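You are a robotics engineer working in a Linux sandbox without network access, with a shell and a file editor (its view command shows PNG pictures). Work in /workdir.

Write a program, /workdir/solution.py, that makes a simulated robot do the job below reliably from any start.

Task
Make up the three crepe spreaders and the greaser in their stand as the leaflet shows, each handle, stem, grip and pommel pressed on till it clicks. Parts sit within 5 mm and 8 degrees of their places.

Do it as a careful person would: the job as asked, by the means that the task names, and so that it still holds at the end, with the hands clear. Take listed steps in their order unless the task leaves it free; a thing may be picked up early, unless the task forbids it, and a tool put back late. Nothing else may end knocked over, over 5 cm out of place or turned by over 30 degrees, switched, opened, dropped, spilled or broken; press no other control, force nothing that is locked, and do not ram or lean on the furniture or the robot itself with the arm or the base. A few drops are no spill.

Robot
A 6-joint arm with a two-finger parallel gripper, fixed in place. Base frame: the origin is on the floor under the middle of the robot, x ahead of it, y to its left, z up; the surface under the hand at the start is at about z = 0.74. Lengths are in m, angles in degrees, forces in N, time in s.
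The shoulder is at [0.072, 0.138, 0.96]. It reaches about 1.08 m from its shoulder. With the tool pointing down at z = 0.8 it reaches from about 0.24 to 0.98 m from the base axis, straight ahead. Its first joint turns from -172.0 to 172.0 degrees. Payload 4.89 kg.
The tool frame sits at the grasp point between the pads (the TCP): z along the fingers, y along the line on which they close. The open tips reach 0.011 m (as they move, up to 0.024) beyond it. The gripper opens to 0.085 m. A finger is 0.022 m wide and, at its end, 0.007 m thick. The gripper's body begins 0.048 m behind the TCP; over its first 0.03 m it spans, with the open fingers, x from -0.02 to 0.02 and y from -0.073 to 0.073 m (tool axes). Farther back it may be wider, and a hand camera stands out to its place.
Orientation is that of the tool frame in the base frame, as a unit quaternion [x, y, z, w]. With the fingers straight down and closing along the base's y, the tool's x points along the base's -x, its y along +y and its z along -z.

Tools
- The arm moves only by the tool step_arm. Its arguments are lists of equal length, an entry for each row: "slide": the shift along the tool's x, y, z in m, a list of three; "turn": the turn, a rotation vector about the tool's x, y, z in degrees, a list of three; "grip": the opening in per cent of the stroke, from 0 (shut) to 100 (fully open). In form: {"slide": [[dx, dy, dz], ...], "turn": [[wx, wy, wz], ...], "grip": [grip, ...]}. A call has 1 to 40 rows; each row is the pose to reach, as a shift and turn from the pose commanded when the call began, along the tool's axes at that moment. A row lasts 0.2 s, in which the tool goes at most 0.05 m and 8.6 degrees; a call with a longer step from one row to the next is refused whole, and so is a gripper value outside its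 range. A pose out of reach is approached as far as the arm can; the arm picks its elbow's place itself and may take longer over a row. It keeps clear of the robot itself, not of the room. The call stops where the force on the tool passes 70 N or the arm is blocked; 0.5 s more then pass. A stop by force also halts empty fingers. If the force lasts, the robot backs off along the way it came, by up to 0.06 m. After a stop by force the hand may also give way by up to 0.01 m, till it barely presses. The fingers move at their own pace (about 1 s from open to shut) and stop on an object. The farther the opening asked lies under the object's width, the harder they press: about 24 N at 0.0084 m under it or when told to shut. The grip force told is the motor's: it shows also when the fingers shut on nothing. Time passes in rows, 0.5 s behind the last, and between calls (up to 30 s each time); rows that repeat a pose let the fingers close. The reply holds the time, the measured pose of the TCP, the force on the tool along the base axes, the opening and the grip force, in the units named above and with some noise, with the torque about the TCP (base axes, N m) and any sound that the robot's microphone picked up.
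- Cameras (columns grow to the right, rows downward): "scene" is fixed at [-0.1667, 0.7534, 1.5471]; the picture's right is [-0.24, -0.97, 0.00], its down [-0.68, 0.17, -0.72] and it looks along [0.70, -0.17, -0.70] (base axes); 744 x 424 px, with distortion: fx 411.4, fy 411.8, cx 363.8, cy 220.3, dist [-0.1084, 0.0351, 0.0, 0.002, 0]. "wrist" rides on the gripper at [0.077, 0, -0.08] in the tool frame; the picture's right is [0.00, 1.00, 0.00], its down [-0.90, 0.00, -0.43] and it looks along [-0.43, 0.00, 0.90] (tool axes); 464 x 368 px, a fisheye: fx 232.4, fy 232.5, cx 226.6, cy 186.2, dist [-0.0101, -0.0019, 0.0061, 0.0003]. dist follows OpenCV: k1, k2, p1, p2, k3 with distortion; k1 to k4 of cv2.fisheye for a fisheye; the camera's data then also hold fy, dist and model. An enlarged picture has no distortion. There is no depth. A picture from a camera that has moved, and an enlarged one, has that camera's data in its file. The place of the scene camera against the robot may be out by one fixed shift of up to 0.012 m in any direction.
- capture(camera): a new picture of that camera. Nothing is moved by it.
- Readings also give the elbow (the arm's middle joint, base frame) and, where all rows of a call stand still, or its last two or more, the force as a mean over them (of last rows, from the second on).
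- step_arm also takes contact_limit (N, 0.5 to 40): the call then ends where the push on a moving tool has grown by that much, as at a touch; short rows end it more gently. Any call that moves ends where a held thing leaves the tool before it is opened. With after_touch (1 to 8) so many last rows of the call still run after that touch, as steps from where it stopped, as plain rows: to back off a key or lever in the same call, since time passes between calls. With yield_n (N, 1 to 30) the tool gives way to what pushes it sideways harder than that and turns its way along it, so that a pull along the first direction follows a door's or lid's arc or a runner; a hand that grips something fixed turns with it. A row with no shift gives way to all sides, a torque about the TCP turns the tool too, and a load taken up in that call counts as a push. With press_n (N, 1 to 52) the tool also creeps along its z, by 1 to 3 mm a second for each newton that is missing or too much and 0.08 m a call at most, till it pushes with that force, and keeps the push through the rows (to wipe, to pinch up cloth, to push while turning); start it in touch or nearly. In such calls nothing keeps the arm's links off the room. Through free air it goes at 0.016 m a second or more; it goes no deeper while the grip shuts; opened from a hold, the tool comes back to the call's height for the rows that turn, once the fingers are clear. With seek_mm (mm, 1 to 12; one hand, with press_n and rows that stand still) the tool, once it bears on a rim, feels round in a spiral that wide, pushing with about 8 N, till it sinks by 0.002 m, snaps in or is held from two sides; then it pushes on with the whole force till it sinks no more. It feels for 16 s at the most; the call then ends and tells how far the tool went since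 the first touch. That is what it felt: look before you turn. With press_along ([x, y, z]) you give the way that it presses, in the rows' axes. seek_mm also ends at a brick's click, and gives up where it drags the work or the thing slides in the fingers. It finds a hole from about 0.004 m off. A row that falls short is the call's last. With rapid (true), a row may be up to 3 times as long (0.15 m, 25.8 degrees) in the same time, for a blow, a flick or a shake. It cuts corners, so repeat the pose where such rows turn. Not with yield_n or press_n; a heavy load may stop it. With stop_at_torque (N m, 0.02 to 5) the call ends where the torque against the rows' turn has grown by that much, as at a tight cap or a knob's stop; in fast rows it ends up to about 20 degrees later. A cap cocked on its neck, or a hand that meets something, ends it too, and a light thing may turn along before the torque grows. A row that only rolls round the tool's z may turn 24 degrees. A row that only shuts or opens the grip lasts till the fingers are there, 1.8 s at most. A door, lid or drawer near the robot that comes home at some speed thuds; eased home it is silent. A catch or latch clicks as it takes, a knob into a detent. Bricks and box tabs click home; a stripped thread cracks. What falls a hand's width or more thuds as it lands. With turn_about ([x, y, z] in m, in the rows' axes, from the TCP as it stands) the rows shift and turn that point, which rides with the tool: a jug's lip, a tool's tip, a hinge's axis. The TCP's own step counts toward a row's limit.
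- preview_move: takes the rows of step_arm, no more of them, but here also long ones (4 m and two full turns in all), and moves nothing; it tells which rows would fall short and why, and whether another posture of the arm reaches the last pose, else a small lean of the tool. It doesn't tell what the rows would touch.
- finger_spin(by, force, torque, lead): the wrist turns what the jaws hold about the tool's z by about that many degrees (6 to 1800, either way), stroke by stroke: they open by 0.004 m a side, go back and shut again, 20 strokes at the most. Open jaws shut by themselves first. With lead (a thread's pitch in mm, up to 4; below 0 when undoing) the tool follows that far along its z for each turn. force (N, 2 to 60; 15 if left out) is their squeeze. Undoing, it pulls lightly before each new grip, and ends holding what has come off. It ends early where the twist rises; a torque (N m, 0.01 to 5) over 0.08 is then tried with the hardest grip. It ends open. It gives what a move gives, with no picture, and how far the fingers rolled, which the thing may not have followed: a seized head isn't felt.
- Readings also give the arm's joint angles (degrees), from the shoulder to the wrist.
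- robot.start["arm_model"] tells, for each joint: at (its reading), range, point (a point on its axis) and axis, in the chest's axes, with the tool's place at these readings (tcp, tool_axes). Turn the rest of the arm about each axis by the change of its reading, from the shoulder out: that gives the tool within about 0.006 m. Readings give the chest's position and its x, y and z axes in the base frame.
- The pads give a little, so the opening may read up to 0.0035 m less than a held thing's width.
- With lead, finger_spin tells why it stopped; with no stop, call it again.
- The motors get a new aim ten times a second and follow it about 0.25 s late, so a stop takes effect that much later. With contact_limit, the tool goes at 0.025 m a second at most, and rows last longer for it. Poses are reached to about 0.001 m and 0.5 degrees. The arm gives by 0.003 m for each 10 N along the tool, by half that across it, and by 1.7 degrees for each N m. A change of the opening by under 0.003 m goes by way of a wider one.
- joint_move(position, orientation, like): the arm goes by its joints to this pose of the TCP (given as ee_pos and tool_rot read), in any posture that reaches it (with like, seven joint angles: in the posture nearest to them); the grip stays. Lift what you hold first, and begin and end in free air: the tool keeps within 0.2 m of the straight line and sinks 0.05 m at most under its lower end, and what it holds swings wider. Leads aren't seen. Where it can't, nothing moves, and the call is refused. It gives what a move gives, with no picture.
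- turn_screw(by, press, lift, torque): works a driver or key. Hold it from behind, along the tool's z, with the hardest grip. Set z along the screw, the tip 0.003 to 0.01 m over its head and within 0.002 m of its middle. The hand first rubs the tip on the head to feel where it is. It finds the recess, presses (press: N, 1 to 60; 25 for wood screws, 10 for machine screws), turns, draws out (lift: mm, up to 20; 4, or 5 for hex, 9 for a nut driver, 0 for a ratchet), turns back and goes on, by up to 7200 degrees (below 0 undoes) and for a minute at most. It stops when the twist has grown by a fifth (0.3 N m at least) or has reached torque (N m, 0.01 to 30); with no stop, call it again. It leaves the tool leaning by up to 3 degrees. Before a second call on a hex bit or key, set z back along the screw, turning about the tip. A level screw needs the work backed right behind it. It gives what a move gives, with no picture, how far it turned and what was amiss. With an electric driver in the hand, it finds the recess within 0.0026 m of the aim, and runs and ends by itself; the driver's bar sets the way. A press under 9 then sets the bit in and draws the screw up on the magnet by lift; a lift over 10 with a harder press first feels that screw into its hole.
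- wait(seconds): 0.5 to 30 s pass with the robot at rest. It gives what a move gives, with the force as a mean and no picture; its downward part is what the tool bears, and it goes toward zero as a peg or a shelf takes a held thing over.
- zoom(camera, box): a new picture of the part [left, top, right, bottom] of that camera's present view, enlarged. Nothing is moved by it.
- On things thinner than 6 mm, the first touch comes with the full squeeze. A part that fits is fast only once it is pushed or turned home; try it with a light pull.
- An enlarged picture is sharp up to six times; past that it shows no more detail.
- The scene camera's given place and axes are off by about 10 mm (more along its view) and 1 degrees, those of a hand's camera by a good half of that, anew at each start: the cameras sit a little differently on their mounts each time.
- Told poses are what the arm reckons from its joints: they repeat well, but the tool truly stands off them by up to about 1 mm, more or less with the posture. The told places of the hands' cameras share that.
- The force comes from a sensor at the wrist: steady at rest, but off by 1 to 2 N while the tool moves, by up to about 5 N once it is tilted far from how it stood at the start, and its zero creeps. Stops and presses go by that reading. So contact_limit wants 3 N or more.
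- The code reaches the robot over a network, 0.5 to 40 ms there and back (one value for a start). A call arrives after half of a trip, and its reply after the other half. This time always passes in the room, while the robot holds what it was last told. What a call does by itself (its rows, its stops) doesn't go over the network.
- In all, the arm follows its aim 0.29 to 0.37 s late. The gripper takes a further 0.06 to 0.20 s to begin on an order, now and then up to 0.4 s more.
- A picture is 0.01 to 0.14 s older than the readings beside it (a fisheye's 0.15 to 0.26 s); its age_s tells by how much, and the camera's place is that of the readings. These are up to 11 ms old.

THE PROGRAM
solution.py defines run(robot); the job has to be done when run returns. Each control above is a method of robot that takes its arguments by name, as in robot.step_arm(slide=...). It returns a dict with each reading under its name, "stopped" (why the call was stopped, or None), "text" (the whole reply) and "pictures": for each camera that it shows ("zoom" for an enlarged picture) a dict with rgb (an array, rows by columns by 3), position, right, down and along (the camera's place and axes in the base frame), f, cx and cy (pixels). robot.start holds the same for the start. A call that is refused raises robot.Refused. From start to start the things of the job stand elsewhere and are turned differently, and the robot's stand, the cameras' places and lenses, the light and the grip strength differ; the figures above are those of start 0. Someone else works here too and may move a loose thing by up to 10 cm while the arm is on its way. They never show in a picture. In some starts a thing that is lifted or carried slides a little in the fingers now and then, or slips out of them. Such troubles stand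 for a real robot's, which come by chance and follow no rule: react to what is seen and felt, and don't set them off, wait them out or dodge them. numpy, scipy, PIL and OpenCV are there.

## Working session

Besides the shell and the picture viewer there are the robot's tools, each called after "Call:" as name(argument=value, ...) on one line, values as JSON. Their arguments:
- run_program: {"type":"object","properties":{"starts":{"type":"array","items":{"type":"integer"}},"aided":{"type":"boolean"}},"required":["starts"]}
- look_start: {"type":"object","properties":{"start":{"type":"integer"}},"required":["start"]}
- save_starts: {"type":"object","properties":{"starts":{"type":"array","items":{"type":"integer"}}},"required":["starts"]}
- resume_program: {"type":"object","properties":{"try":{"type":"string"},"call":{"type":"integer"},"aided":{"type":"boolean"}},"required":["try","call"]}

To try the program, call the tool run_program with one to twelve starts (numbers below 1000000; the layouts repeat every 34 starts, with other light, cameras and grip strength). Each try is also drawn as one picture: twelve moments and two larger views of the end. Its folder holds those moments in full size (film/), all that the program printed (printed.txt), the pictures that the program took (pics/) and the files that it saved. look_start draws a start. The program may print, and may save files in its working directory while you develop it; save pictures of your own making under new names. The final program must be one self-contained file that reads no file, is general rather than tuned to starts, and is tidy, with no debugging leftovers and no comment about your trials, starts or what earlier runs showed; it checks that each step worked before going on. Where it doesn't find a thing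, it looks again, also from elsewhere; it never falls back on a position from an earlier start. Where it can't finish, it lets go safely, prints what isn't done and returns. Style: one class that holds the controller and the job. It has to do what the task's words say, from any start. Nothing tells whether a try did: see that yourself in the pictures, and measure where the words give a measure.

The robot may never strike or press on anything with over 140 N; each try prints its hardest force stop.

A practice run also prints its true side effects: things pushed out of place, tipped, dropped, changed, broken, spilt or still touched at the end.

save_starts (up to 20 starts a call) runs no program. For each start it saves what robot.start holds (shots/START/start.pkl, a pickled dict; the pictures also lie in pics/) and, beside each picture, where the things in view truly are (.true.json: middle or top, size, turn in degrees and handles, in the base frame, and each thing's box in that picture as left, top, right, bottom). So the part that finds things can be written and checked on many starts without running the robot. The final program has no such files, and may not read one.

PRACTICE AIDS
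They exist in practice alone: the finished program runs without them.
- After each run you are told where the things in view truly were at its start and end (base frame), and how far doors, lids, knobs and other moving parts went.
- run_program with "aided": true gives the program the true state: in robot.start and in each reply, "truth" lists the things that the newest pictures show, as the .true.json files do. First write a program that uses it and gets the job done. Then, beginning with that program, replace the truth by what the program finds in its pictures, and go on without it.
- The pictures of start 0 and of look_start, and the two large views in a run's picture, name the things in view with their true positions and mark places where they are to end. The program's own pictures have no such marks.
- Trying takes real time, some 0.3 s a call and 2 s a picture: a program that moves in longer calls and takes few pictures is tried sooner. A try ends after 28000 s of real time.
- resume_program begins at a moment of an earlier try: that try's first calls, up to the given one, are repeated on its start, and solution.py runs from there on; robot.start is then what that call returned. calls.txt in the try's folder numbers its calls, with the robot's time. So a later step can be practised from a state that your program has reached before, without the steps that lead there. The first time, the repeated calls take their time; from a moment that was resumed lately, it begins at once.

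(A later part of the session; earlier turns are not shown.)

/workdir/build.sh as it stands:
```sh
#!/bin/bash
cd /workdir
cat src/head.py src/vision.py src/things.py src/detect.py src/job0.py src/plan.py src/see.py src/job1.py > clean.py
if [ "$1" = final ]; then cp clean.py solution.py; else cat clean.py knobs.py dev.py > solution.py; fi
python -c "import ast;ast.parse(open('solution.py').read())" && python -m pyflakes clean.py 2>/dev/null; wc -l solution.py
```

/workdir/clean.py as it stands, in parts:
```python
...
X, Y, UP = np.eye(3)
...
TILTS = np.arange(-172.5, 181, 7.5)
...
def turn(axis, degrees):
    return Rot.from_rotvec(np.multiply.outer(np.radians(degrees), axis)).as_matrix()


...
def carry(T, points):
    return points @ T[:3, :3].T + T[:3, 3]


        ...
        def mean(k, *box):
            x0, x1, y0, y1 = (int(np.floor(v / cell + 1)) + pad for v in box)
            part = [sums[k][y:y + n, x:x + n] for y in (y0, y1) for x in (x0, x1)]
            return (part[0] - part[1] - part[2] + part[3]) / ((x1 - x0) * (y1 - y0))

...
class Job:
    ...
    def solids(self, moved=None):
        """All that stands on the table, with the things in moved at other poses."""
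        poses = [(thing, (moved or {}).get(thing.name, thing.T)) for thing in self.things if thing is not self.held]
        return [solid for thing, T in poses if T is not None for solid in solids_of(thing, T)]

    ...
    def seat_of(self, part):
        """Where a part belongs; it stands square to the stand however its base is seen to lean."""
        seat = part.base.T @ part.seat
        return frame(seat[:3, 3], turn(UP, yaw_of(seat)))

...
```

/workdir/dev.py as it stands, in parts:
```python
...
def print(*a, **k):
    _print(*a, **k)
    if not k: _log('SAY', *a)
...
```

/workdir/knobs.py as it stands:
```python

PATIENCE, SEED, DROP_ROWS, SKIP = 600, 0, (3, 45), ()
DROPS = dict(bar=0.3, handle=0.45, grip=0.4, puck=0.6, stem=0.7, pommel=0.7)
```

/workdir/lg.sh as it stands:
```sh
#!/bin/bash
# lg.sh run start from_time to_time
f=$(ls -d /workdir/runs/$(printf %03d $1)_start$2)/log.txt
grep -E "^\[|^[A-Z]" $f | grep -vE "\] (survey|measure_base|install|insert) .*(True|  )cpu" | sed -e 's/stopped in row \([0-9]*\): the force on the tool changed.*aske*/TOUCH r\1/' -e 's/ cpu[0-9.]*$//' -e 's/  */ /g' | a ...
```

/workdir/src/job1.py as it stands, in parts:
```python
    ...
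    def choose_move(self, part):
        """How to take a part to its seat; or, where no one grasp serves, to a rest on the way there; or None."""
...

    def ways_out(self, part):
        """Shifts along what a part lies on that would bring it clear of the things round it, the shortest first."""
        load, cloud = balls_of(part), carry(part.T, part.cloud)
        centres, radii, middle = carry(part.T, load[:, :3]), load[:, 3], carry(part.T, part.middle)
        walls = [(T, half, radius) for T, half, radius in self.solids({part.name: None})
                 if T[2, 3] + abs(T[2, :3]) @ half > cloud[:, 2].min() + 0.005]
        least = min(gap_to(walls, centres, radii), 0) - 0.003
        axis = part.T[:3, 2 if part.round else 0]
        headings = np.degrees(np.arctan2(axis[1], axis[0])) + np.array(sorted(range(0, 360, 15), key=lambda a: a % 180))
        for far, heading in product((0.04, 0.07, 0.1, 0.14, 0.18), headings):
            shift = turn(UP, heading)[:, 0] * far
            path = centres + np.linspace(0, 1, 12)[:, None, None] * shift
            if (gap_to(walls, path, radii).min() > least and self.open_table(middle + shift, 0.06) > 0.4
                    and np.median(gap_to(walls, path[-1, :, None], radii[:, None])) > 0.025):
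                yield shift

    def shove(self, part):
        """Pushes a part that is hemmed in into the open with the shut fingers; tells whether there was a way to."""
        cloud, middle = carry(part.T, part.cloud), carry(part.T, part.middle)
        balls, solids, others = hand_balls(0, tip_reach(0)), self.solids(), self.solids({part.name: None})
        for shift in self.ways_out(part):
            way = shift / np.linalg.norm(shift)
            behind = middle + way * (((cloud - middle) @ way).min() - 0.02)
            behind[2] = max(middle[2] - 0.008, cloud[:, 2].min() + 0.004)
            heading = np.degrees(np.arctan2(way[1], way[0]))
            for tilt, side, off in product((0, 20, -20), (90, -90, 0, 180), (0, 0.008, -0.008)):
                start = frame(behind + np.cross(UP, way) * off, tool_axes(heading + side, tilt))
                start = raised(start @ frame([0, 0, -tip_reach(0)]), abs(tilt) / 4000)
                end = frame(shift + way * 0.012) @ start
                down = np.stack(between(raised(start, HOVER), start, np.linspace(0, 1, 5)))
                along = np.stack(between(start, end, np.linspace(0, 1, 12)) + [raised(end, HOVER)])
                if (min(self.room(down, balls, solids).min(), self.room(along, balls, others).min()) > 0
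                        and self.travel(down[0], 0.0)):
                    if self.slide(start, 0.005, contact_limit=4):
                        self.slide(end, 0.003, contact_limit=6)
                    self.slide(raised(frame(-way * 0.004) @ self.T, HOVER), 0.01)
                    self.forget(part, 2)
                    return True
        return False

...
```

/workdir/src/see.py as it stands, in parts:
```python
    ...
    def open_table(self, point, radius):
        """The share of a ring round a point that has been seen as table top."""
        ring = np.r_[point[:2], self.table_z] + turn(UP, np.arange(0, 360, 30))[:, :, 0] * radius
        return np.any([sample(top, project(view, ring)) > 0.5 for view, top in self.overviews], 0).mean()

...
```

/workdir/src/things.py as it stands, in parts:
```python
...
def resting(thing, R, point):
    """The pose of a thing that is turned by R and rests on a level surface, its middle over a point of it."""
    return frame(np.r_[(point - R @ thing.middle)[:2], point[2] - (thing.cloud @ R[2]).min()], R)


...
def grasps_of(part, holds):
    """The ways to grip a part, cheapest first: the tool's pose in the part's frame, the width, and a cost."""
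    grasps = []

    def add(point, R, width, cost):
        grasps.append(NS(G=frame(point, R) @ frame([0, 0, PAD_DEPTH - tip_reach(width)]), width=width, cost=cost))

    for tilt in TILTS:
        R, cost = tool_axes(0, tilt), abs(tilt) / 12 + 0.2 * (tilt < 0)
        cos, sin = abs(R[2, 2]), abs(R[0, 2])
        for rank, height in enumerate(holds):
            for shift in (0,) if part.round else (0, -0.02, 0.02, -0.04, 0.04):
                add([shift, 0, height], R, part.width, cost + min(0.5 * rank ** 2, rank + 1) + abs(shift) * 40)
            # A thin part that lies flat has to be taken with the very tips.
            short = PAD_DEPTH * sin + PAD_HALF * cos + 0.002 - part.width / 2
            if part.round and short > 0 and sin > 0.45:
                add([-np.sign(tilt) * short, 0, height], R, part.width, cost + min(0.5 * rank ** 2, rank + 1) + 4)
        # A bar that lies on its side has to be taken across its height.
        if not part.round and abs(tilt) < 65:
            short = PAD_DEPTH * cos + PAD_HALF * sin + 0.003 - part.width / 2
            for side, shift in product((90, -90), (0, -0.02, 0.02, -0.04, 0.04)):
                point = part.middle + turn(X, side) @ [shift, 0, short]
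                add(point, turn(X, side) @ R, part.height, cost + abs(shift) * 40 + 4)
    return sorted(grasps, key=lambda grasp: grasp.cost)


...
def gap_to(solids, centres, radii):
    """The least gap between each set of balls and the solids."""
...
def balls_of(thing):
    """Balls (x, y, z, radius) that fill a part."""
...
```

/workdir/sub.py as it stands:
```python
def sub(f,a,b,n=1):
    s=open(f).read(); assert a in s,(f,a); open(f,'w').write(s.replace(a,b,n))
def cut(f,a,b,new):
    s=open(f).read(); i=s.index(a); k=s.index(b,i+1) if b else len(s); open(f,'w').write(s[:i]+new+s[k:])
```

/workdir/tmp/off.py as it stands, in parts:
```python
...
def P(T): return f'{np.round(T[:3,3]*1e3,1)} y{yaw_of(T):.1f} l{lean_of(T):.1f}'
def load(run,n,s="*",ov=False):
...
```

```bash
cd /workdir && cat > tmp/t.py <<'EOF'
exec(open('/workdir/tmp/off.py').read())
def dry(j,part,label):
    log=[]
    j.travel=lambda goal,o=None: (log.append(('travel',P(goal))),True)[1]
    def slide(goal,*a,**k): log.append(P(goal)); j.T=goal; return True
    j.slide=slide; T=part.T
    t0=time.time(); plan,rest=j.choose_move(part); t1=time.time(); r=j.shove(part)
    print(label,'daring',j.daring,plan and round(plan.cost,1),'rest',bool(rest),f'{t1-t0:.1f}s','shove',r,f'{time.time()-t1:.1f}s',carry(T,part.middle)*1e3,log[1:3]); part.T=T
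j,v=load(16,126,47,True); p=j.by['red grip']; dry(j,p,'47 grip')
j,v=load(16,151,43,True); p=j.by['greaser stem']; dry(j,p,'43 stem')
j,v=load(16,60,47,True); S=j.stand.T; print({t.name:t.home for t in j.parts if t.home})
for q in j.parts[:3]: q.T,q.on,q.home=j.seat_of(q),q.base,True
p=j.by['long handle']; p.on=None
for name,pt,yaw in (('long wall',[0,-0.1168,0],0),('far wall',[0.02,0.1168,0],180),('short wall',[0.1568,0,0],90),('short wall2',[-0.1568,0,0],90),('between bars',[-0.03,0,0.032],90)):
    p.T=resting(p,S[:3,:3]@turn(UP,yaw)@turn(Y,90),carry(S,np.array(pt))); dry(j,p,name)
p.T=None
p=j.by['blue grip']
for q in j.parts[3:6]: q.T,q.on,q.home=j.seat_of(q),q.base,True
for name,pt,yaw in (('g wall',[0,-0.122,0],0),('g wall perp',[0,-0.128,0],90),('g between',[-0.012,0.0,0.032],90),('g between2',[-0.024,0.04,0.032],90),('g between3',[-0.08,0.0,0.032],0)):
    p.T=resting(p,S[:3,:3]@turn(UP,yaw)@turn(Y,90),carry(S,np.array(pt))); dry(j,p,name)
EOF
python tmp/t.py
```

```text
47 grip daring 0.006 16.8 rest False 1.0s shove True 0.3s [597.96 233.89 753.04] ['[622.6 259.2 768.7] y122.7 l180.0', '[578.9 231.1 768.7] y122.7 l180.0']
43 stem daring 0.006 16.9 rest False 1.0s shove False 0.7s [478.07 615.54 798.78] []
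{'long bar': True, 'medium bar': True}
long wall daring 0.006 None rest False 2.1s shove False 1.0s [619.31 323.72 746.48] []
far wall daring 0.006 None rest False 1.9s shove True 3.7s [502.6  527.06 747.26] ['[410.1 472.6 768.4] y-55.3 l180.0', '[567.9 582.1 768.4] y-55.3 l180.0']
short wall daring 0.006 None rest False 2.4s shove True 3.6s [681.58 509.06 747.19] ['[749.1 425.7 768.2] y-145.3 l180.0', '[639.7 583.5 768.2] y-145.3 l180.0']
short wall2 daring 0.006 None rest False 2.4s shove True 2.7s [423.9  330.32 746.77] ['[356.3 413.7 767.7] y-145.3 l180.0', '[443.  288.8 767.7] y-145.3 l180.0']
between bars daring 0.006 None rest False 2.5s shove True 0.0s [528.11 402.49 778.94] ['[473.7 495.  799.9] y-145.3 l180.0', '[537.5 403.  799.9] y-145.3 l180.0']
g wall daring 0.006 None rest False 1.2s shove False 1.0s [622.27 319.45 751.38] []
g wall perp daring 0.0 17.7 rest False 0.2s shove True 0.4s [625.69 314.52 751.39] ['[654.1 335.6 767.5] y139.7 l180.0', '[581.7 250.2 767.5] y139.7 l180.0']
g between daring 0.006 None rest False 1.2s shove False 0.4s [542.9  412.74 783.78] []
g between2 daring 0.006 None rest False 1.1s shove False 0.7s [510.24 438.77 783.89] []
g between3 daring 0.006 24.8 rest True 1.1s shove False 0.5s [487.03 373.99 783.66] []
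```

```bash
cd /workdir && cat > tmp/t2.py <<'EOF'
exec(open('/workdir/tmp/off.py').read())
j,v=load(16,60,47,True); S=j.stand.T
for q in j.parts[:3]: q.T,q.on,q.home=j.seat_of(q),q.base,True
p=j.by['blue grip']
p.T=resting(p,S[:3,:3]@turn(Y,90),carry(S,np.array([0,-0.122,0])))
print([np.round(s*1e3) for s in j.ways_out(p)], len(j.overviews))
m=carry(p.T,p.middle)
for far in (0.04,0.1,0.18):
    for s in (1,-1): print(far*s,j.open_table(m+S[:3,0]*far*s,0.06))
print({t.name:np.round(carry(np.linalg.inv(S),t.T[:3,3])*1e3) for t in j.things if t.T is not None})
EOF
python tmp/t2.py
```

```text
[array([ -7., -39.,   0.]), array([ 23., -33.,   0.]), array([ 31., -26.,   0.]), array([ 36., -17.,   0.]), array([-65., -76.,   0.]), array([ -90., -107.,    0.]), array([ -60., -127.,    0.]), array([-116., -137.,    0.]), array([ -77., -163.,    0.])] 13
0.04 0.4166666666666667
-0.04 0.5833333333333334
0.1 0.3333333333333333
-0.1 0.6666666666666666
0.18 0.8333333333333334
-0.18 0.9166666666666666
{'stand': array([ 0.,  0., -0.]), 'rack': array([  90., -276.,    1.]), 'leaflet': array([318., 380.,  -2.]), 'long bar': array([22.,  6., 14.]), 'medium bar': array([-45.,   6.,  14.]), 'short bar': array([-112.,    6.,   14.]), 'long handle': array([  92., -244.,    9.]), 'medium handle': array([  96., -186.,    9.]), 'short handle': array([  89., -302.,    9.]), 'blue grip': array([ -17., -122.,   12.]), 'green grip': array([ 356., -147.,   -0.]), 'red grip': array([ -19., -408.,    1.]), 'felt puck': array([ -41., -214.,    1.]), 'greaser stem': array([  85., -364.,   21.]), 'black pommel': array([ -43., -316.,    1.])}
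```

```bash
cd /workdir && python - <<'EOF'
exec(open('sub.py').read())
sub('src/things.py','''    for tilt in TILTS:
        R, cost''','''    shifts = (0,) if part.round else (0, -0.02, 0.02, -0.04, 0.04)
    for tilt in TILTS:
        R, cost''')
sub('src/things.py','''            for shift in (0,) if part.round else (0, -0.02, 0.02, -0.04, 0.04):
''','''            for shift in shifts:
''')
sub('src/things.py','''        # A bar that lies on its side has to be taken across its height.
        if not part.round and abs(tilt) < 65:''','''        # A low part that lies on its side can be taken across its height.
        if part.height < 0.05 and abs(tilt) < 65:''')
sub('src/things.py','product((90, -90), (0, -0.02, 0.02, -0.04, 0.04))','product((90, -90), shifts)')
cut('src/job1.py','    def ways_out(self','    def shove(self','''    def ways_out(self, part):
        """Shifts that a part is free to make along what it lies on: first those that bring it into the open."""
        load, bottom = balls_of(part), carry(part.T, part.cloud)[:, 2].min()
        centres, radii = carry(part.T, load[:, :3]), load[:, 3]
        walls = [(T, half, radius) for T, half, radius in self.solids({part.name: None})
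                 if T[2, 3] + abs(T[2, :3]) @ half > bottom + 0.005]
        least = min(gap_to(walls, centres, radii), 0) - 0.003
        axis, ways = part.T[:3, 2 if part.round else 0], []
        for far, angle in product(np.arange(0.04, 0.27, 0.03), range(0, 360, 15)):
            shift = turn(UP, np.degrees(np.arctan2(axis[1], axis[0])) + angle)[:, 0] * far
            path = centres + np.linspace(0, 1, 16)[:, None, None] * shift
            if gap_to(walls, path, radii).min() > least and self.open_table(path[-1].mean(0), 0.2) > 0.4:
                clear = min(np.median(gap_to(walls, path[-1, :, None], radii[:, None])), 0.025)
                ways.append((far - 12 * clear + 0.05 * (angle % 180 > 0), shift))
        return [shift for _, shift in sorted(ways, key=lambda way: way[0])]

''')
sub('src/job1.py','''product((0, 20, -20), (90, -90, 0, 180), (0, 0.008, -0.008))''','''product((0, 20, -20, 45), (90, -90, 0, 180), (0, 0.008, -0.008))''')
sub('src/job1.py','abs(tilt) / 4000)','0.013 * abs(start[2, 0]))')
EOF
./build.sh; python tmp/t.py
```

```text
1913 solution.py
47 grip daring 0.0 8.4 rest True 0.6s shove True 0.5s [597.96 233.89 753.04] ['[622.6 259.2 768.7] y122.7 l180.0', '[578.9 231.1 768.7] y122.7 l180.0']
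43 stem daring 0.006 16.9 rest False 1.1s shove False 2.8s [478.07 615.54 798.78] []
{'long bar': True, 'medium bar': True}
long wall daring 0.006 None rest False 2.2s shove True 3.5s [619.31 323.72 746.48] ['[535.9 256.2 767.6] y-55.3 l180.0', '[578.7 285.8 767.6] y-55.3 l180.0']
far wall daring 0.006 None rest False 2.1s shove True 3.8s [502.6  527.06 747.26] ['[410.1 472.6 768.4] y-55.3 l180.0', '[551.4 570.7 768.4] y-55.3 l180.0']
short wall daring 0.006 None rest False 2.2s shove True 3.3s [681.58 509.06 747.19] ['[749.1 425.7 768.2] y-145.3 l180.0', '[651.1 567.  768.2] y-145.3 l180.0']
short wall2 daring 0.006 None rest False 2.4s shove True 4.2s [423.9  330.32 746.77] ['[478.3 237.8 767.7] y-145.3 l180.0', '[380.3 379.2 767.7] y-145.3 l180.0']
between bars daring 0.006 None rest False 3.0s shove True 0.1s [528.11 402.49 778.94] ['[473.7 495.  799.9] y-145.3 l180.0', '[537.5 403.  799.9] y-145.3 l180.0']
g wall daring 0.0 6.2 rest True 0.6s shove True 2.3s [622.27 319.45 751.38] ['[596.6 291.9 767.6] y-55.3 l180.0', '[762.6 407.1 767.6] y-55.3 l180.0']
g wall perp daring 0.0 17.7 rest False 0.3s shove True 0.7s [625.69 314.52 751.39] ['[654.1 335.6 767.5] y139.7 l180.0', '[601.1 273.1 767.5] y139.7 l180.0']
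g between daring 0.006 None rest False 1.4s shove True 1.1s [542.9  412.74 783.78] ['[573.4 368.7 802.2] y-55.3 l135.0', '[543.8 411.5 802.2] y-55.3 l135.0']
g between2 daring 0.006 None rest False 1.4s shove True 3.7s [510.24 438.77 783.89] ['[491.2 480.2 803.1] y124.7 l160.0', '[520.9 437.5 803.1] y124.7 l160.0']
g between3 daring 0.006 24.8 rest True 1.5s shove False 2.4s [487.03 373.99 783.66] []
```

```bash
cd /workdir && sed -i 's/= 600, 0, (3, 45)/= 600, 1, (3, 42)/' knobs.py && ./build.sh && python tmp/replay.py clean.py 2>&1 | tail -5
```

```text
1913 solution.py
puck   table   47 share [0.83 0.88 1.  ] fill [0.9  0.93 0.97] err [0.9  1.66 2.69]
rack   table   53 share [0.71 0.74 0.83] fill [0.77 0.77 0.8 ] err [1.11 1.92 2.97]
stem   held    36 share [0.68 0.77 0.9 ] fill [0. 0. 0.] err [1.56 2.21 2.55]
stem   rack    18 share [0.95 0.96 0.97] fill [0.98 0.99 0.99] err [0.78 1.5  1.6 ]
stem   rack0   19 share [0.74 0.74 0.85] fill [0.94 0.94 0.96] err [1.15 2.45 3.04]
```

Call:
run_program(starts=[44,45,47,48,50,51,52,53], aided=true)

```text
start 44: the program ran to its end; ended at 852 s after 396 calls; force stops 0; side effects: none; picture: runs/017_start44/film.png
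truly, at the start (base frame, m): spreader stand middle [0.513, 0.502, 0.756], turned -46.0 degrees; short spreader bar middle [0.37, 0.342, 0.76], turned -134.0 degrees; medium spreader bar middle [0.209, 0.562, 0.76], turned -89.0 degrees; long spreader bar middle [0.133, 0.761, 0.76], turned -58.0 degrees; felt puck middle [0.505, 0.227, 0.754], turned -152.0 degrees; short spreader handle middle [0.717, 0.256, 0.81], turned -55.0 degrees; red grip middle [0.611, 0.18, 0.757], turned 55.0 degrees; medium spreader handle middle [0.65, 0.352, 0.822], turned -55.0 degrees; green grip middle [0.716, 0.132, 0.757], turned 68.0 degrees; long spreader handle middle [0.684, 0.304, 0.835], turned -55.0 degrees; blue grip middle [0.783, 0.481, 0.757], turned 94.0 degrees; greaser stem middle [0.752, 0.206, 0.797], turned -55.0 degrees; black pommel middle [0.421, 0.177, 0.756], turned -8.0 degrees
truly, at the end (base frame, m): spreader stand middle [0.513, 0.502, 0.756], turned -46.0 degrees; short spreader bar middle [0.44, 0.587, 0.774], turned -46.0 degrees; medium spreader bar middle [0.486, 0.538, 0.774], turned -46.0 degrees; long spreader bar middle [0.532, 0.49, 0.774], turned -46.0 degrees; felt puck middle [0.587, 0.435, 0.775], turned -82.0 degrees; short spreader handle middle [0.441, 0.587, 0.842], turned 148.0 degrees; red grip middle [0.441, 0.587, 0.895], turned 136.0 degrees; medium spreader handle middle [0.486, 0.538, 0.854], turned -61.0 degrees; green grip middle [0.486, 0.538, 0.92], turned 44.0 degrees; long spreader handle middle [0.532, 0.49, 0.867], turned -34.0 degrees; blue grip middle [0.532, 0.49, 0.945], turned 108.0 degrees; greaser stem middle [0.587, 0.435, 0.81], turned -59.0 degrees; black pommel middle [0.587, 0.435, 0.848], turned -33.0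 degrees
The long bar slipped out of the fingers.
The short handle slipped out of the fingers.
The felt puck slipped out of the fingers.
The black pommel slipped out of the fingers.
The spreaders and the greaser are made up.
real 953 cpu 49 views 135

start 45: the program ran to its end; ended at 656 s after 299 calls; force stops 0; side effects: none; picture: runs/017_start45/film.png
truly, at the start (base frame, m): spreader stand middle [0.543, 0.437, 0.756], turned 40.0 degrees; short spreader bar middle [0.282, 0.53, 0.76], turned -52.0 degrees; medium spreader bar middle [0.257, 0.616, 0.76], turned -26.0 degrees; long spreader bar middle [0.294, 0.782, 0.76], turned -33.0 degrees; felt puck middle [0.79, 0.047, 0.754], turned -40.0 degrees; short spreader handle middle [0.827, 0.189, 0.81], turned -46.0 degrees; red grip middle [0.56, 0.227, 0.757], turned -45.0 degrees; medium spreader handle middle [0.747, 0.272, 0.822], turned -46.0 degrees; green grip middle [0.902, 0.411, 0.757], turned 157.0 degrees; long spreader handle middle [0.787, 0.231, 0.835], turned -46.0 degrees; blue grip middle [0.699, 0.161, 0.757], turned -159.0 degrees; greaser stem middle [0.87, 0.144, 0.797], turned -46.0 degrees; black pommel middle [0.615, 0.13, 0.756], turned 159.0 degrees
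truly, at the end (base frame, m): spreader stand middle [0.543, 0.437, 0.756], turned 40.0 degrees; short spreader bar middle [0.453, 0.37, 0.774], turned -140.0 degrees; medium spreader bar middle [0.505, 0.413, 0.774], turned -140.0 degrees; long spreader bar middle [0.557, 0.455, 0.774], turned -140.0 degrees; felt puck middle [0.79, 0.047, 0.754], turned -40.0 degrees; short spreader handle middle [0.453, 0.37, 0.842], turned -18.0 degrees; red grip middle [0.56, 0.227, 0.757], turned -45.0 degrees; medium spreader handle middle [0.505, 0.413, 0.854], turned -15.0 degrees; green grip middle [0.898, 0.53, 0.758], turned 60.0 degrees; long spreader handle middle [0.557, 0.456, 0.867], turned -19.0 degrees; blue grip middle [0.557, 0.456, 0.945], turned 138.0 degrees; greaser stem middle [0.87, 0.144, 0.797], turned -46.0 degrees; black pommel middle [0.615, 0.13, 0.756], turned 159.0 degrees
The long bar slipped out of the fingers.
The blue grip slipped out of the fingers.
The green grip slipped out of the fingers.
Stopped: there is no place to set a part down.
Not in place: green grip, red grip, felt puck, greaser stem, black pommel.
real 745 cpu 39 views 107

start 47: the program ran to its end; ended at 1140 s after 525 calls; force stops 0; side effects: none; picture: runs/017_start47/film.png
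truly, at the start (base frame, m): spreader stand middle [0.552, 0.419, 0.756], turned 35.0 degrees; short spreader bar middle [0.449, 0.706, 0.76], turned 103.0 degrees; medium spreader bar middle [0.29, 0.478, 0.76], turned -139.0 degrees; long spreader bar middle [0.203, 0.7, 0.76], turned -168.0 degrees; felt puck middle [0.64, 0.219, 0.754], turned -91.0 degrees; short spreader handle middle [0.798, 0.221, 0.81], turned -58.0 degrees; red grip middle [0.771, 0.071, 0.757], turned 104.0 degrees; medium spreader handle middle [0.737, 0.32, 0.822], turned -58.0 degrees; green grip middle [0.929, 0.502, 0.757], turned -171.0 degrees; long spreader handle middle [0.768, 0.271, 0.835], turned -58.0 degrees; blue grip middle [0.915, 0.133, 0.757], turned 34.0 degrees; greaser stem middle [0.831, 0.169, 0.797], turned -58.0 degrees; black pommel middle [0.699, 0.133, 0.756], turned 47.0 degrees
truly, at the end (base frame, m): spreader stand middle [0.552, 0.419, 0.756], turned 35.0 degrees; short spreader bar middle [0.457, 0.361, 0.774], turned 35.0 degrees; medium spreader bar middle [0.511, 0.399, 0.774], turned 35.0 degrees; long spreader bar middle [0.567, 0.436, 0.774], turned 35.0 degrees; felt puck middle [0.629, 0.482, 0.775], turned -110.0 degrees; short spreader handle middle [0.457, 0.361, 0.842], turned -41.0 degrees; red grip middle [0.457, 0.361, 0.895], turned 138.0 degrees; medium spreader handle middle [0.511, 0.399, 0.855], turned -48.0 degrees; green grip middle [0.511, 0.399, 0.92], turned -46.0 degrees; long spreader handle middle [0.567, 0.436, 0.867], turned -169.0 degrees; blue grip middle [0.567, 0.436, 0.945], turned 54.0 degrees; greaser stem middle [0.629, 0.482, 0.81], turned 34.0 degrees; black pommel middle [0.629, 0.482, 0.848], turned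 -131.0 degrees
The long handle slipped out of the fingers.
The green grip slipped out of the fingers.
The felt puck slipped out of the fingers.
The greaser stem slipped out of the fingers.
The black pommel slipped out of the fingers.
The spreaders and the greaser are made up.
real 1234 cpu 84 views 168

start 48: the program ran to its end; ended at 608 s after 296 calls; force stops 0; side effects: none; picture: runs/017_start48/film.png
truly, at the start (base frame, m): spreader stand middle [0.551, 0.495, 0.756], turned -45.0 degrees; short spreader bar middle [0.381, 0.755, 0.76], turned -81.0 degrees; medium spreader bar middle [0.403, 0.671, 0.76], turned -46.0 degrees; long spreader bar middle [0.227, 0.769, 0.76], turned -145.0 degrees; felt puck middle [0.379, 0.384, 0.754], turned 171.0 degrees; short spreader handle middle [0.828, 0.288, 0.81], turned -34.0 degrees; red grip middle [0.674, 0.206, 0.757], turned 152.0 degrees; medium spreader handle middle [0.732, 0.353, 0.822], turned -34.0 degrees; green grip middle [0.667, 0.287, 0.757], turned -85.0 degrees; long spreader handle middle [0.78, 0.32, 0.835], turned -34.0 degrees; blue grip middle [0.74, 0.545, 0.757], turned 70.0 degrees; greaser stem middle [0.879, 0.253, 0.797], turned -34.0 degrees; black pommel middle [0.701, 0.158, 0.756], turned -171.0 degrees
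truly, at the end (base frame, m): spreader stand middle [0.551, 0.495, 0.756], turned -45.0 degrees; short spreader bar middle [0.476, 0.578, 0.774], turned -45.0 degrees; medium spreader bar middle [0.523, 0.531, 0.774], turned -45.0 degrees; long spreader bar middle [0.571, 0.483, 0.774], turned 135.0 degrees; felt puck middle [0.379, 0.384, 0.754], turned 171.0 degrees; short spreader handle middle [0.828, 0.288, 0.81], turned -34.0 degrees; red grip middle [0.674, 0.206, 0.757], turned 152.0 degrees; medium spreader handle middle [0.588, 0.56, 0.778], turned -45.0 degrees; green grip middle [0.667, 0.287, 0.757], turned -85.0 degrees; long spreader handle middle [0.571, 0.483, 0.867], turned -46.0 degrees; blue grip middle [0.74, 0.545, 0.757], turned 70.0 degrees; greaser stem middle [0.88, 0.253, 0.797], turned -34.0 degrees; black pommel middle [0.701, 0.158, 0.756], turned -171.0 degrees
The short bar slipped out of the fingers.
The long handle slipped out of the fingers.
The medium handle slipped out of the fingers.
Stopped: there is no place to set a part down.
Not in place: medium handle, short handle, blue grip, green grip, red grip, felt puck, greaser stem, black pommel.
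real 652 cpu 39 views 103

start 50: the program ran to its end; ended at 616 s after 281 calls; force stops 0; side effects: none; picture: runs/017_start50/film.png
truly, at the start (base frame, m): spreader stand middle [0.609, 0.284, 0.756], turned 134.0 degrees; short spreader bar middle [0.376, 0.708, 0.76], turned -98.0 degrees; medium spreader bar middle [0.375, 0.403, 0.76], turned -41.0 degrees; long spreader bar middle [0.563, 0.595, 0.76], turned -137.0 degrees; felt puck middle [0.779, 0.103, 0.754], turned -103.0 degrees; short spreader handle middle [0.895, 0.229, 0.81], turned -45.0 degrees; red grip middle [0.682, 0.45, 0.757], turned -158.0 degrees; medium spreader handle middle [0.813, 0.311, 0.822], turned -45.0 degrees; green grip middle [0.909, 0.102, 0.757], turned -30.0 degrees; long spreader handle middle [0.854, 0.27, 0.835], turned -45.0 degrees; blue grip middle [0.921, 0.3, 0.757], turned -111.0 degrees; greaser stem middle [0.939, 0.185, 0.797], turned -45.0 degrees; black pommel middle [0.955, 0.067, 0.756], turned -91.0 degrees
truly, at the end (base frame, m): spreader stand middle [0.609, 0.284, 0.756], turned 134.0 degrees; short spreader bar middle [0.681, 0.198, 0.774], turned 134.0 degrees; medium spreader bar middle [0.636, 0.247, 0.774], turned -46.0 degrees; long spreader bar middle [0.589, 0.295, 0.774], turned -47.0 degrees; felt puck middle [0.779, 0.103, 0.754], turned -103.0 degrees; short spreader handle middle [0.653, 0.198, 0.8], turned 49.0 degrees; red grip middle [0.682, 0.45, 0.757], turned -158.0 degrees; medium spreader handle middle [0.637, 0.247, 0.854], turned -2.0 degrees; green grip middle [0.909, 0.102, 0.757], turned -30.0 degrees; long spreader handle middle [0.589, 0.295, 0.867], turned -134.0 degrees; blue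 grip middle [0.921, 0.3, 0.757], turned -111.0 degrees; greaser stem middle [0.939, 0.185, 0.797], turned -45.0 degrees; black pommel middle [0.955, 0.067, 0.756], turned -91.0 degrees
The short bar slipped out of the fingers.
The long handle slipped out of the fingers.
The medium handle slipped out of the fingers.
The short handle slipped out of the fingers.
Stopped: there is no place to set a part down.
Not in place: short handle, blue grip, green grip, red grip, felt puck, greaser stem, black pommel.
real 677 cpu 37 views 102

start 51: the program ran to its end; ended at 366 s after 187 calls; force stops 0; side effects: none; picture: runs/017_start51/film.png
truly, at the start (base frame, m): spreader stand middle [0.777, -0.333, 0.756], turned -135.0 degrees; short spreader bar middle [0.904, -0.107, 0.76], turned -137.0 degrees; medium spreader bar middle [0.853, -0.139, 0.76], turned -142.0 degrees; long spreader bar middle [0.98, -0.081, 0.76], turned 21.0 degrees; felt puck middle [0.399, -0.447, 0.754], turned -53.0 degrees; short spreader handle middle [0.541, -0.55, 0.81], turned -135.0 degrees; red grip middle [0.601, -0.762, 0.757], turned 155.0 degrees; medium spreader handle middle [0.624, -0.469, 0.822], turned -135.0 degrees; green grip middle [0.48, -0.669, 0.757], turned 114.0 degrees; long spreader handle middle [0.583, -0.509, 0.835], turned -135.0 degrees; blue grip middle [0.325, -0.586, 0.757], turned 35.0 degrees; greaser stem middle [0.497, -0.593, 0.797], turned -135.0 degrees; black pommel middle [0.459, -0.201, 0.756], turned 173.0 degrees
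truly, at the end (base frame, m): spreader stand middle [0.777, -0.333, 0.756], turned -135.0 degrees; short spreader bar middle [0.86, -0.257, 0.774], turned -135.0 degrees; medium spreader bar middle [0.813, -0.305, 0.774], turned -135.0 degrees; long spreader bar middle [0.767, -0.353, 0.774], turned 45.0 degrees; felt puck middle [0.399, -0.447, 0.754], turned -53.0 degrees; short spreader handle middle [0.541, -0.55, 0.81], turned -135.0 degrees; red grip middle [0.601, -0.762, 0.757], turned 155.0 degrees; medium spreader handle middle [0.879, -0.328, 0.778], turned -132.0 degrees; green grip middle [0.48, -0.669, 0.757], turned 114.0 degrees; long spreader handle middle [0.767, -0.353, 0.867], turned -142.0 degrees; blue grip middle [0.325, -0.586, 0.757], turned 35.0 degrees; greaser stem middle [0.497, -0.593, 0.797], turned -135.0 degrees; black pommel middle [0.459, -0.201, 0.756], turned 173.0 degrees
The long handle slipped out of the fingers.
The medium handle slipped out of the fingers.
Stopped: there is no place to set a part down.
Not in place: medium handle, short handle, blue grip, green grip, red grip, felt puck, greaser stem, black pommel.
real 404 cpu 19 views 72

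start 52: the program ran to its end; ended at 1256 s after 449 calls; force stops 0; side effects: none; picture: runs/017_start52/film.png
truly, at the start (base frame, m): spreader stand middle [0.606, 0.487, 0.756], turned -51.0 degrees; short spreader bar middle [0.351, 0.584, 0.76], turned -49.0 degrees; medium spreader bar middle [0.432, 0.59, 0.76], turned -45.0 degrees; long spreader bar middle [0.355, 0.813, 0.76], turned -143.0 degrees; felt puck middle [0.373, 0.431, 0.754], turned 84.0 degrees; short spreader handle middle [0.906, 0.292, 0.81], turned -42.0 degrees; red grip middle [0.582, 0.222, 0.757], turned 85.0 degrees; medium spreader handle middle [0.819, 0.368, 0.822], turned -42.0 degrees; green grip middle [0.815, 0.205, 0.757], turned -164.0 degrees; long spreader handle middle [0.863, 0.33, 0.835], turned -42.0 degrees; blue grip middle [0.575, 0.111, 0.757], turned 61.0 degrees; greaser stem middle [0.953, 0.25, 0.797], turned -42.0 degrees; black pommel middle [0.524, 0.249, 0.756], turned 133.0 degrees
truly, at the end (base frame, m): spreader stand middle [0.606, 0.487, 0.756], turned -51.0 degrees; short spreader bar middle [0.539, 0.577, 0.774], turned -51.0 degrees; medium spreader bar middle [0.582, 0.526, 0.774], turned -51.0 degrees; long spreader bar middle [0.624, 0.474, 0.774], turned 129.0 degrees; felt puck middle [0.373, 0.431, 0.754], turned 84.0 degrees; short spreader handle middle [0.822, 0.365, 0.782], turned 61.0 degrees; red grip middle [0.582, 0.222, 0.757], turned 85.0 degrees; medium spreader handle middle [0.582, 0.526, 0.854], turned -50.0 degrees; green grip middle [0.815, 0.205, 0.757], turned -164.0 degrees; long spreader handle middle [0.624, 0.474, 0.867], turned -12.0 degrees; blue grip middle [0.575, 0.111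, 0.757], turned 61.0 degrees; greaser stem middle [0.953, 0.25, 0.797], turned -42.0 degrees; black pommel middle [0.524, 0.249, 0.756], turned 133.0 degrees
The long bar slipped out of the fingers.
The short handle slipped out of the fingers.
DEV patience
real 1170 cpu 122 views 191

start 53: the program ran to its end; ended at 390 s after 201 calls; force stops 0; side effects: none; picture: runs/017_start53/film.png
truly, at the start (base frame, m): spreader stand middle [0.456, 0.426, 0.756], turned 133.0 degrees; short spreader bar middle [0.386, 0.711, 0.76], turned 125.0 degrees; medium spreader bar middle [0.453, 0.697, 0.76], turned 133.0 degrees; long spreader bar middle [0.21, 0.838, 0.76], turned -9.0 degrees; felt puck middle [0.623, 0.184, 0.754], turned 45.0 degrees; short spreader handle middle [0.763, 0.435, 0.81], turned -45.0 degrees; red grip middle [0.591, 0.582, 0.757], turned 14.0 degrees; medium spreader handle middle [0.681, 0.516, 0.822], turned -45.0 degrees; green grip middle [0.598, 0.284, 0.757], turned 124.0 degrees; long spreader handle middle [0.722, 0.475, 0.835], turned -45.0 degrees; blue grip middle [0.758, 0.323, 0.757], turned -43.0 degrees; greaser stem middle [0.808, 0.391, 0.797], turned -45.0 degrees; black pommel middle [0.875, 0.609, 0.756], turned -124.0 degrees
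truly, at the end (base frame, m): spreader stand middle [0.456, 0.426, 0.756], turned 133.0 degrees; short spreader bar middle [0.529, 0.341, 0.774], turned 134.0 degrees; medium spreader bar middle [0.484, 0.389, 0.774], turned 133.0 degrees; long spreader bar middle [0.437, 0.438, 0.774], turned -47.0 degrees; felt puck middle [0.623, 0.184, 0.754], turned 45.0 degrees; short spreader handle middle [0.763, 0.435, 0.81], turned -45.0 degrees; red grip middle [0.591, 0.582, 0.757], turned 14.0 degrees; medium spreader handle middle [0.681, 0.516, 0.822], turned -45.0 degrees; green grip middle [0.598, 0.284, 0.757], turned 124.0 degrees; long spreader handle middle [0.316, 0.484, 0.778], turned -57.0 degrees; blue grip middle [0.758, 0.323, 0.757], turned -43.0 degrees; greaser stem middle [0.808, 0.391, 0.797], turned -45.0 degrees; black pommel middle [0.875, 0.609, 0.756], turned -124.0 degrees
The long bar slipped out of the fingers.
The short bar slipped out of the fingers.
The long handle slipped out of the fingers.
Stopped: there is no place to set a part down.
Not in place: long handle, medium handle, short handle, blue grip, green grip, red grip, felt puck, greaser stem, black pommel.
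real 427 cpu 23 views 78
```

```bash
cd /workdir && for s in 45 48 50 51 53; do echo == $s; ./lg.sh 17 $s | grep -vE "^\[.*survey" | tail -150 | awk '/STUDY/{buf=""} {buf=buf"\n"$0} END{print buf}' | uniq -c -f2 | grep -v " fit " | cut -c5-160 | head -22; done
```

```text
== 45
  1 
  1 [620s c286] STUDY v102 green grip [897.46 530.65 757.6 ] up [ 0.32 -0. -0.95] on None err [-0.54 0.65 -0.4 ]
  1 [620s c286] choose_move green grip cost 16.6 w0.023 pick [895.4 518.2 772. ] y-99.5 l138.4 put [820.5 379.4 766.7] y117.2 l150.0 REST None [-1. 0. 0.]
  1 [643s c294] pick green grip True
  1 [643s c295] gauge_hold True hold [-12.66 -0.15 7.33] axis [46.16 -0.02 33.95]
 81 [643s c295] set_down False
  1 [643s c295] SAY Stopped: there is no place to set a part down.
  1 [647s c296] TRUTH LET GO green grip [898. 530. 758.] [23. 23. 34.]
  1 [647s c296] [894.9 519.3 771.8] y-104.8 l138.4 F [1.3, -0.1, 2.0] w 0.0223 TOUCH r13 
  1 [656s c299] SAY Not in place: green grip, red grip, felt puck, greaser stem, black pommel.
  1 [656s c299] SAY real 745 cpu 39 views 107
== 48
  1 
  1 [576s c284] STUDY v95 medium handle [587.13 560.87 778.71] up [ 1. -0. -0.] on None err [ 0.13 -0.13 0.71]
  1 [576s c284] choose_move medium handle cost 12.7 w0.013 pick [624.9 598.4 799.4] y-135.2 l172.5 put [211.4 420.5 767.4] y70.2 l172.5 REST None [-1. 0. 
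  1 [596s c291] pick medium handle True
  1 [596s c292] gauge_hold True hold [130.02 -0.22 1.57] axis [-56.73 0.17 8.06]
  1 [596s c292] set_down False
  2 [596s c292] set_down rack False
 48 [596s c292] set_down False
  1 [596s c292] SAY Stopped: there is no place to set a part down.
  1 [600s c293] TRUTH LET GO medium handle [588. 560. 778.] [ 13. 13. 149.]
  1 [600s c293] [625.4 597.4 799.7] y-135.5 l172.6 F [-0.7, 0.2, 2.1] w 0.0124 TOUCH r12 
  1 [608s c296] SAY Not in place: medium handle, short handle, blue grip, green grip, red grip, felt puck, greaser stem, black pommel.
  1 [608s c296] SAY real 652 cpu 39 views 103
== 50
  1 
  1 [584s c268] STUDY v94 short handle [652.2 198.06 800.7 ] up [ 1. -0. 0.] on None err [0.2 0.06 0.7 ]
  1 [584s c268] choose_move short handle cost 16.7 w0.013 pick [641.4 207.6 822.2] y138.5 l165.0 put [845.1 -35.8 767.9] y177.4 l165.0 REST None [-1. 0. 0
  1 [604s c276] pick short handle True
  1 [604s c277] gauge_hold True hold [-78.48 0. 0.71] axis [55.47 0.06 14.36]
  1 [604s c277] set_down False
  3 [604s c277] set_down rack False
 56 [604s c277] set_down False
  1 [604s c277] SAY Stopped: there is no place to set a part down.
  1 [608s c278] TRUTH LET GO short handle [653. 198. 800.] [ 13. 13. 124.]
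  1 [608s c278] [643. 206.9 822.1] y138.5 l165.1 F [-0.4, 0.1, 0.6] w 0.0123 TOUCH r13 
  1 [616s c281] SAY Not in place: short handle, blue grip, green grip, red grip, felt puck, greaser stem, black pommel.
  1 [616s c281] SAY real 677 cpu 37 views 102
== 51
  1 
  1 [334s c172] STUDY v66 medium handle [ 878.06 -329.07 778.24] up [1. 0. 0.] on None err [ 0.06 -0.07 0.24]
  1 [334s c172] choose_move medium handle cost 12.7 w0.013 pick [ 917.9 -364.3 799. ] y138.5 l172.5 put [598.6 -93.3 767. ] y-9.8 l172.5 REST None [-1. 0.
  1 [353s c182] pick medium handle True
  1 [353s c183] gauge_hold True hold [130.14 0.06 2.59] axis [-56.77 0.01 7.79]
  1 [353s c183] set_down False
  2 [353s c183] set_down rack False
 56 [353s c183] set_down False
  1 [353s c183] SAY Stopped: there is no place to set a part down.
  1 [357s c184] TRUTH LET GO medium handle [ 879. -328. 779.] [ 13. 13. 149.]
  1 [357s c184] [ 918.1 -362.8 799.5] y138.2 l172.7 F [-0.4, 0.2, 0.2] w 0.0126 TOUCH r13 
  1 [366s c187] SAY Not in place: medium handle, short handle, blue grip, green grip, red grip, felt puck, greaser stem, black pommel.
  1 [366s c187] SAY real 404 cpu 19 views 72
== 53
  1 
  1 [340s c174] STUDY v68 long handle [720.31 586.57 746.34] up [ 1. 0. -0.] on None err [-0.69 -0.43 -0.66]
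  1 [340s c174] choose_move long handle cost 18.1 w0.013 pick [699.9 628.8 766.6] y115.7 l135.0 put [419.8 425.5 820. ] y-144.1 l135.0 
  1 [358s c182] pick long handle True
  1 [358s c183] gauge_hold True hold [25.42 -0.09 20.4 ] axis [-42.77 0.04 -38.13]
  1 [370s c186] gauge_hold True hold [30.11 0.49 9.92] axis [-45.59 -0.1 -34.71]
  1 [370s c187] measure_base long handle True
  1 [377s c193] [444.8 442.6 831.1] y-144.6 l127.1 F [7.0, 1.6, 0.9] w 0.0127 TOUCH r4 
  1 [379s c194] [445.2 443.4 830.2] y-144.5 l127.1 F [7.1, 1.2, -0.3] w 0.0125 TOUCH r6 
  1 [380s c196] sticks long handle False
  1 [380s c196] press long handle False off [ 0.21 0.6 29.46]
  1 [381s c197] insert long handle False
  1 [381s c197] set_down rack False
 40 [381s c197] set_down False
  1 [381s c197] SAY Stopped: there is no place to set a part down.
  1 [382s c198] TRUTH LET GO long handle [459. 452. 881.] [ 13. 13. 174.]
  1 [382s c198] [445.5 442.4 830.2] y-144.7 l127.4 F [7.1, 1.9, 0.8] w 0.0125 TOUCH r5 
  1 [383s c199] TRUTH MOVED long handle [459. 452. 881.] [437. 438. 877.]
  1 [390s c201] TRUTH MOVED long handle [437. 438. 877.] [316. 484. 778.]
  1 [390s c201] [ 381.5 369.6 1195.8] y-130.6 l177.0 F [0.8, 0.7, -0.6] w 0.0853 thud
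  1 [390s c201] SAY Not in place: long handle, medium handle, short handle, blue grip, green grip, red grip, felt puck, greaser stem, black pommel.
  1 [390s c201] SAY real 427 cpu 23 views 78
```

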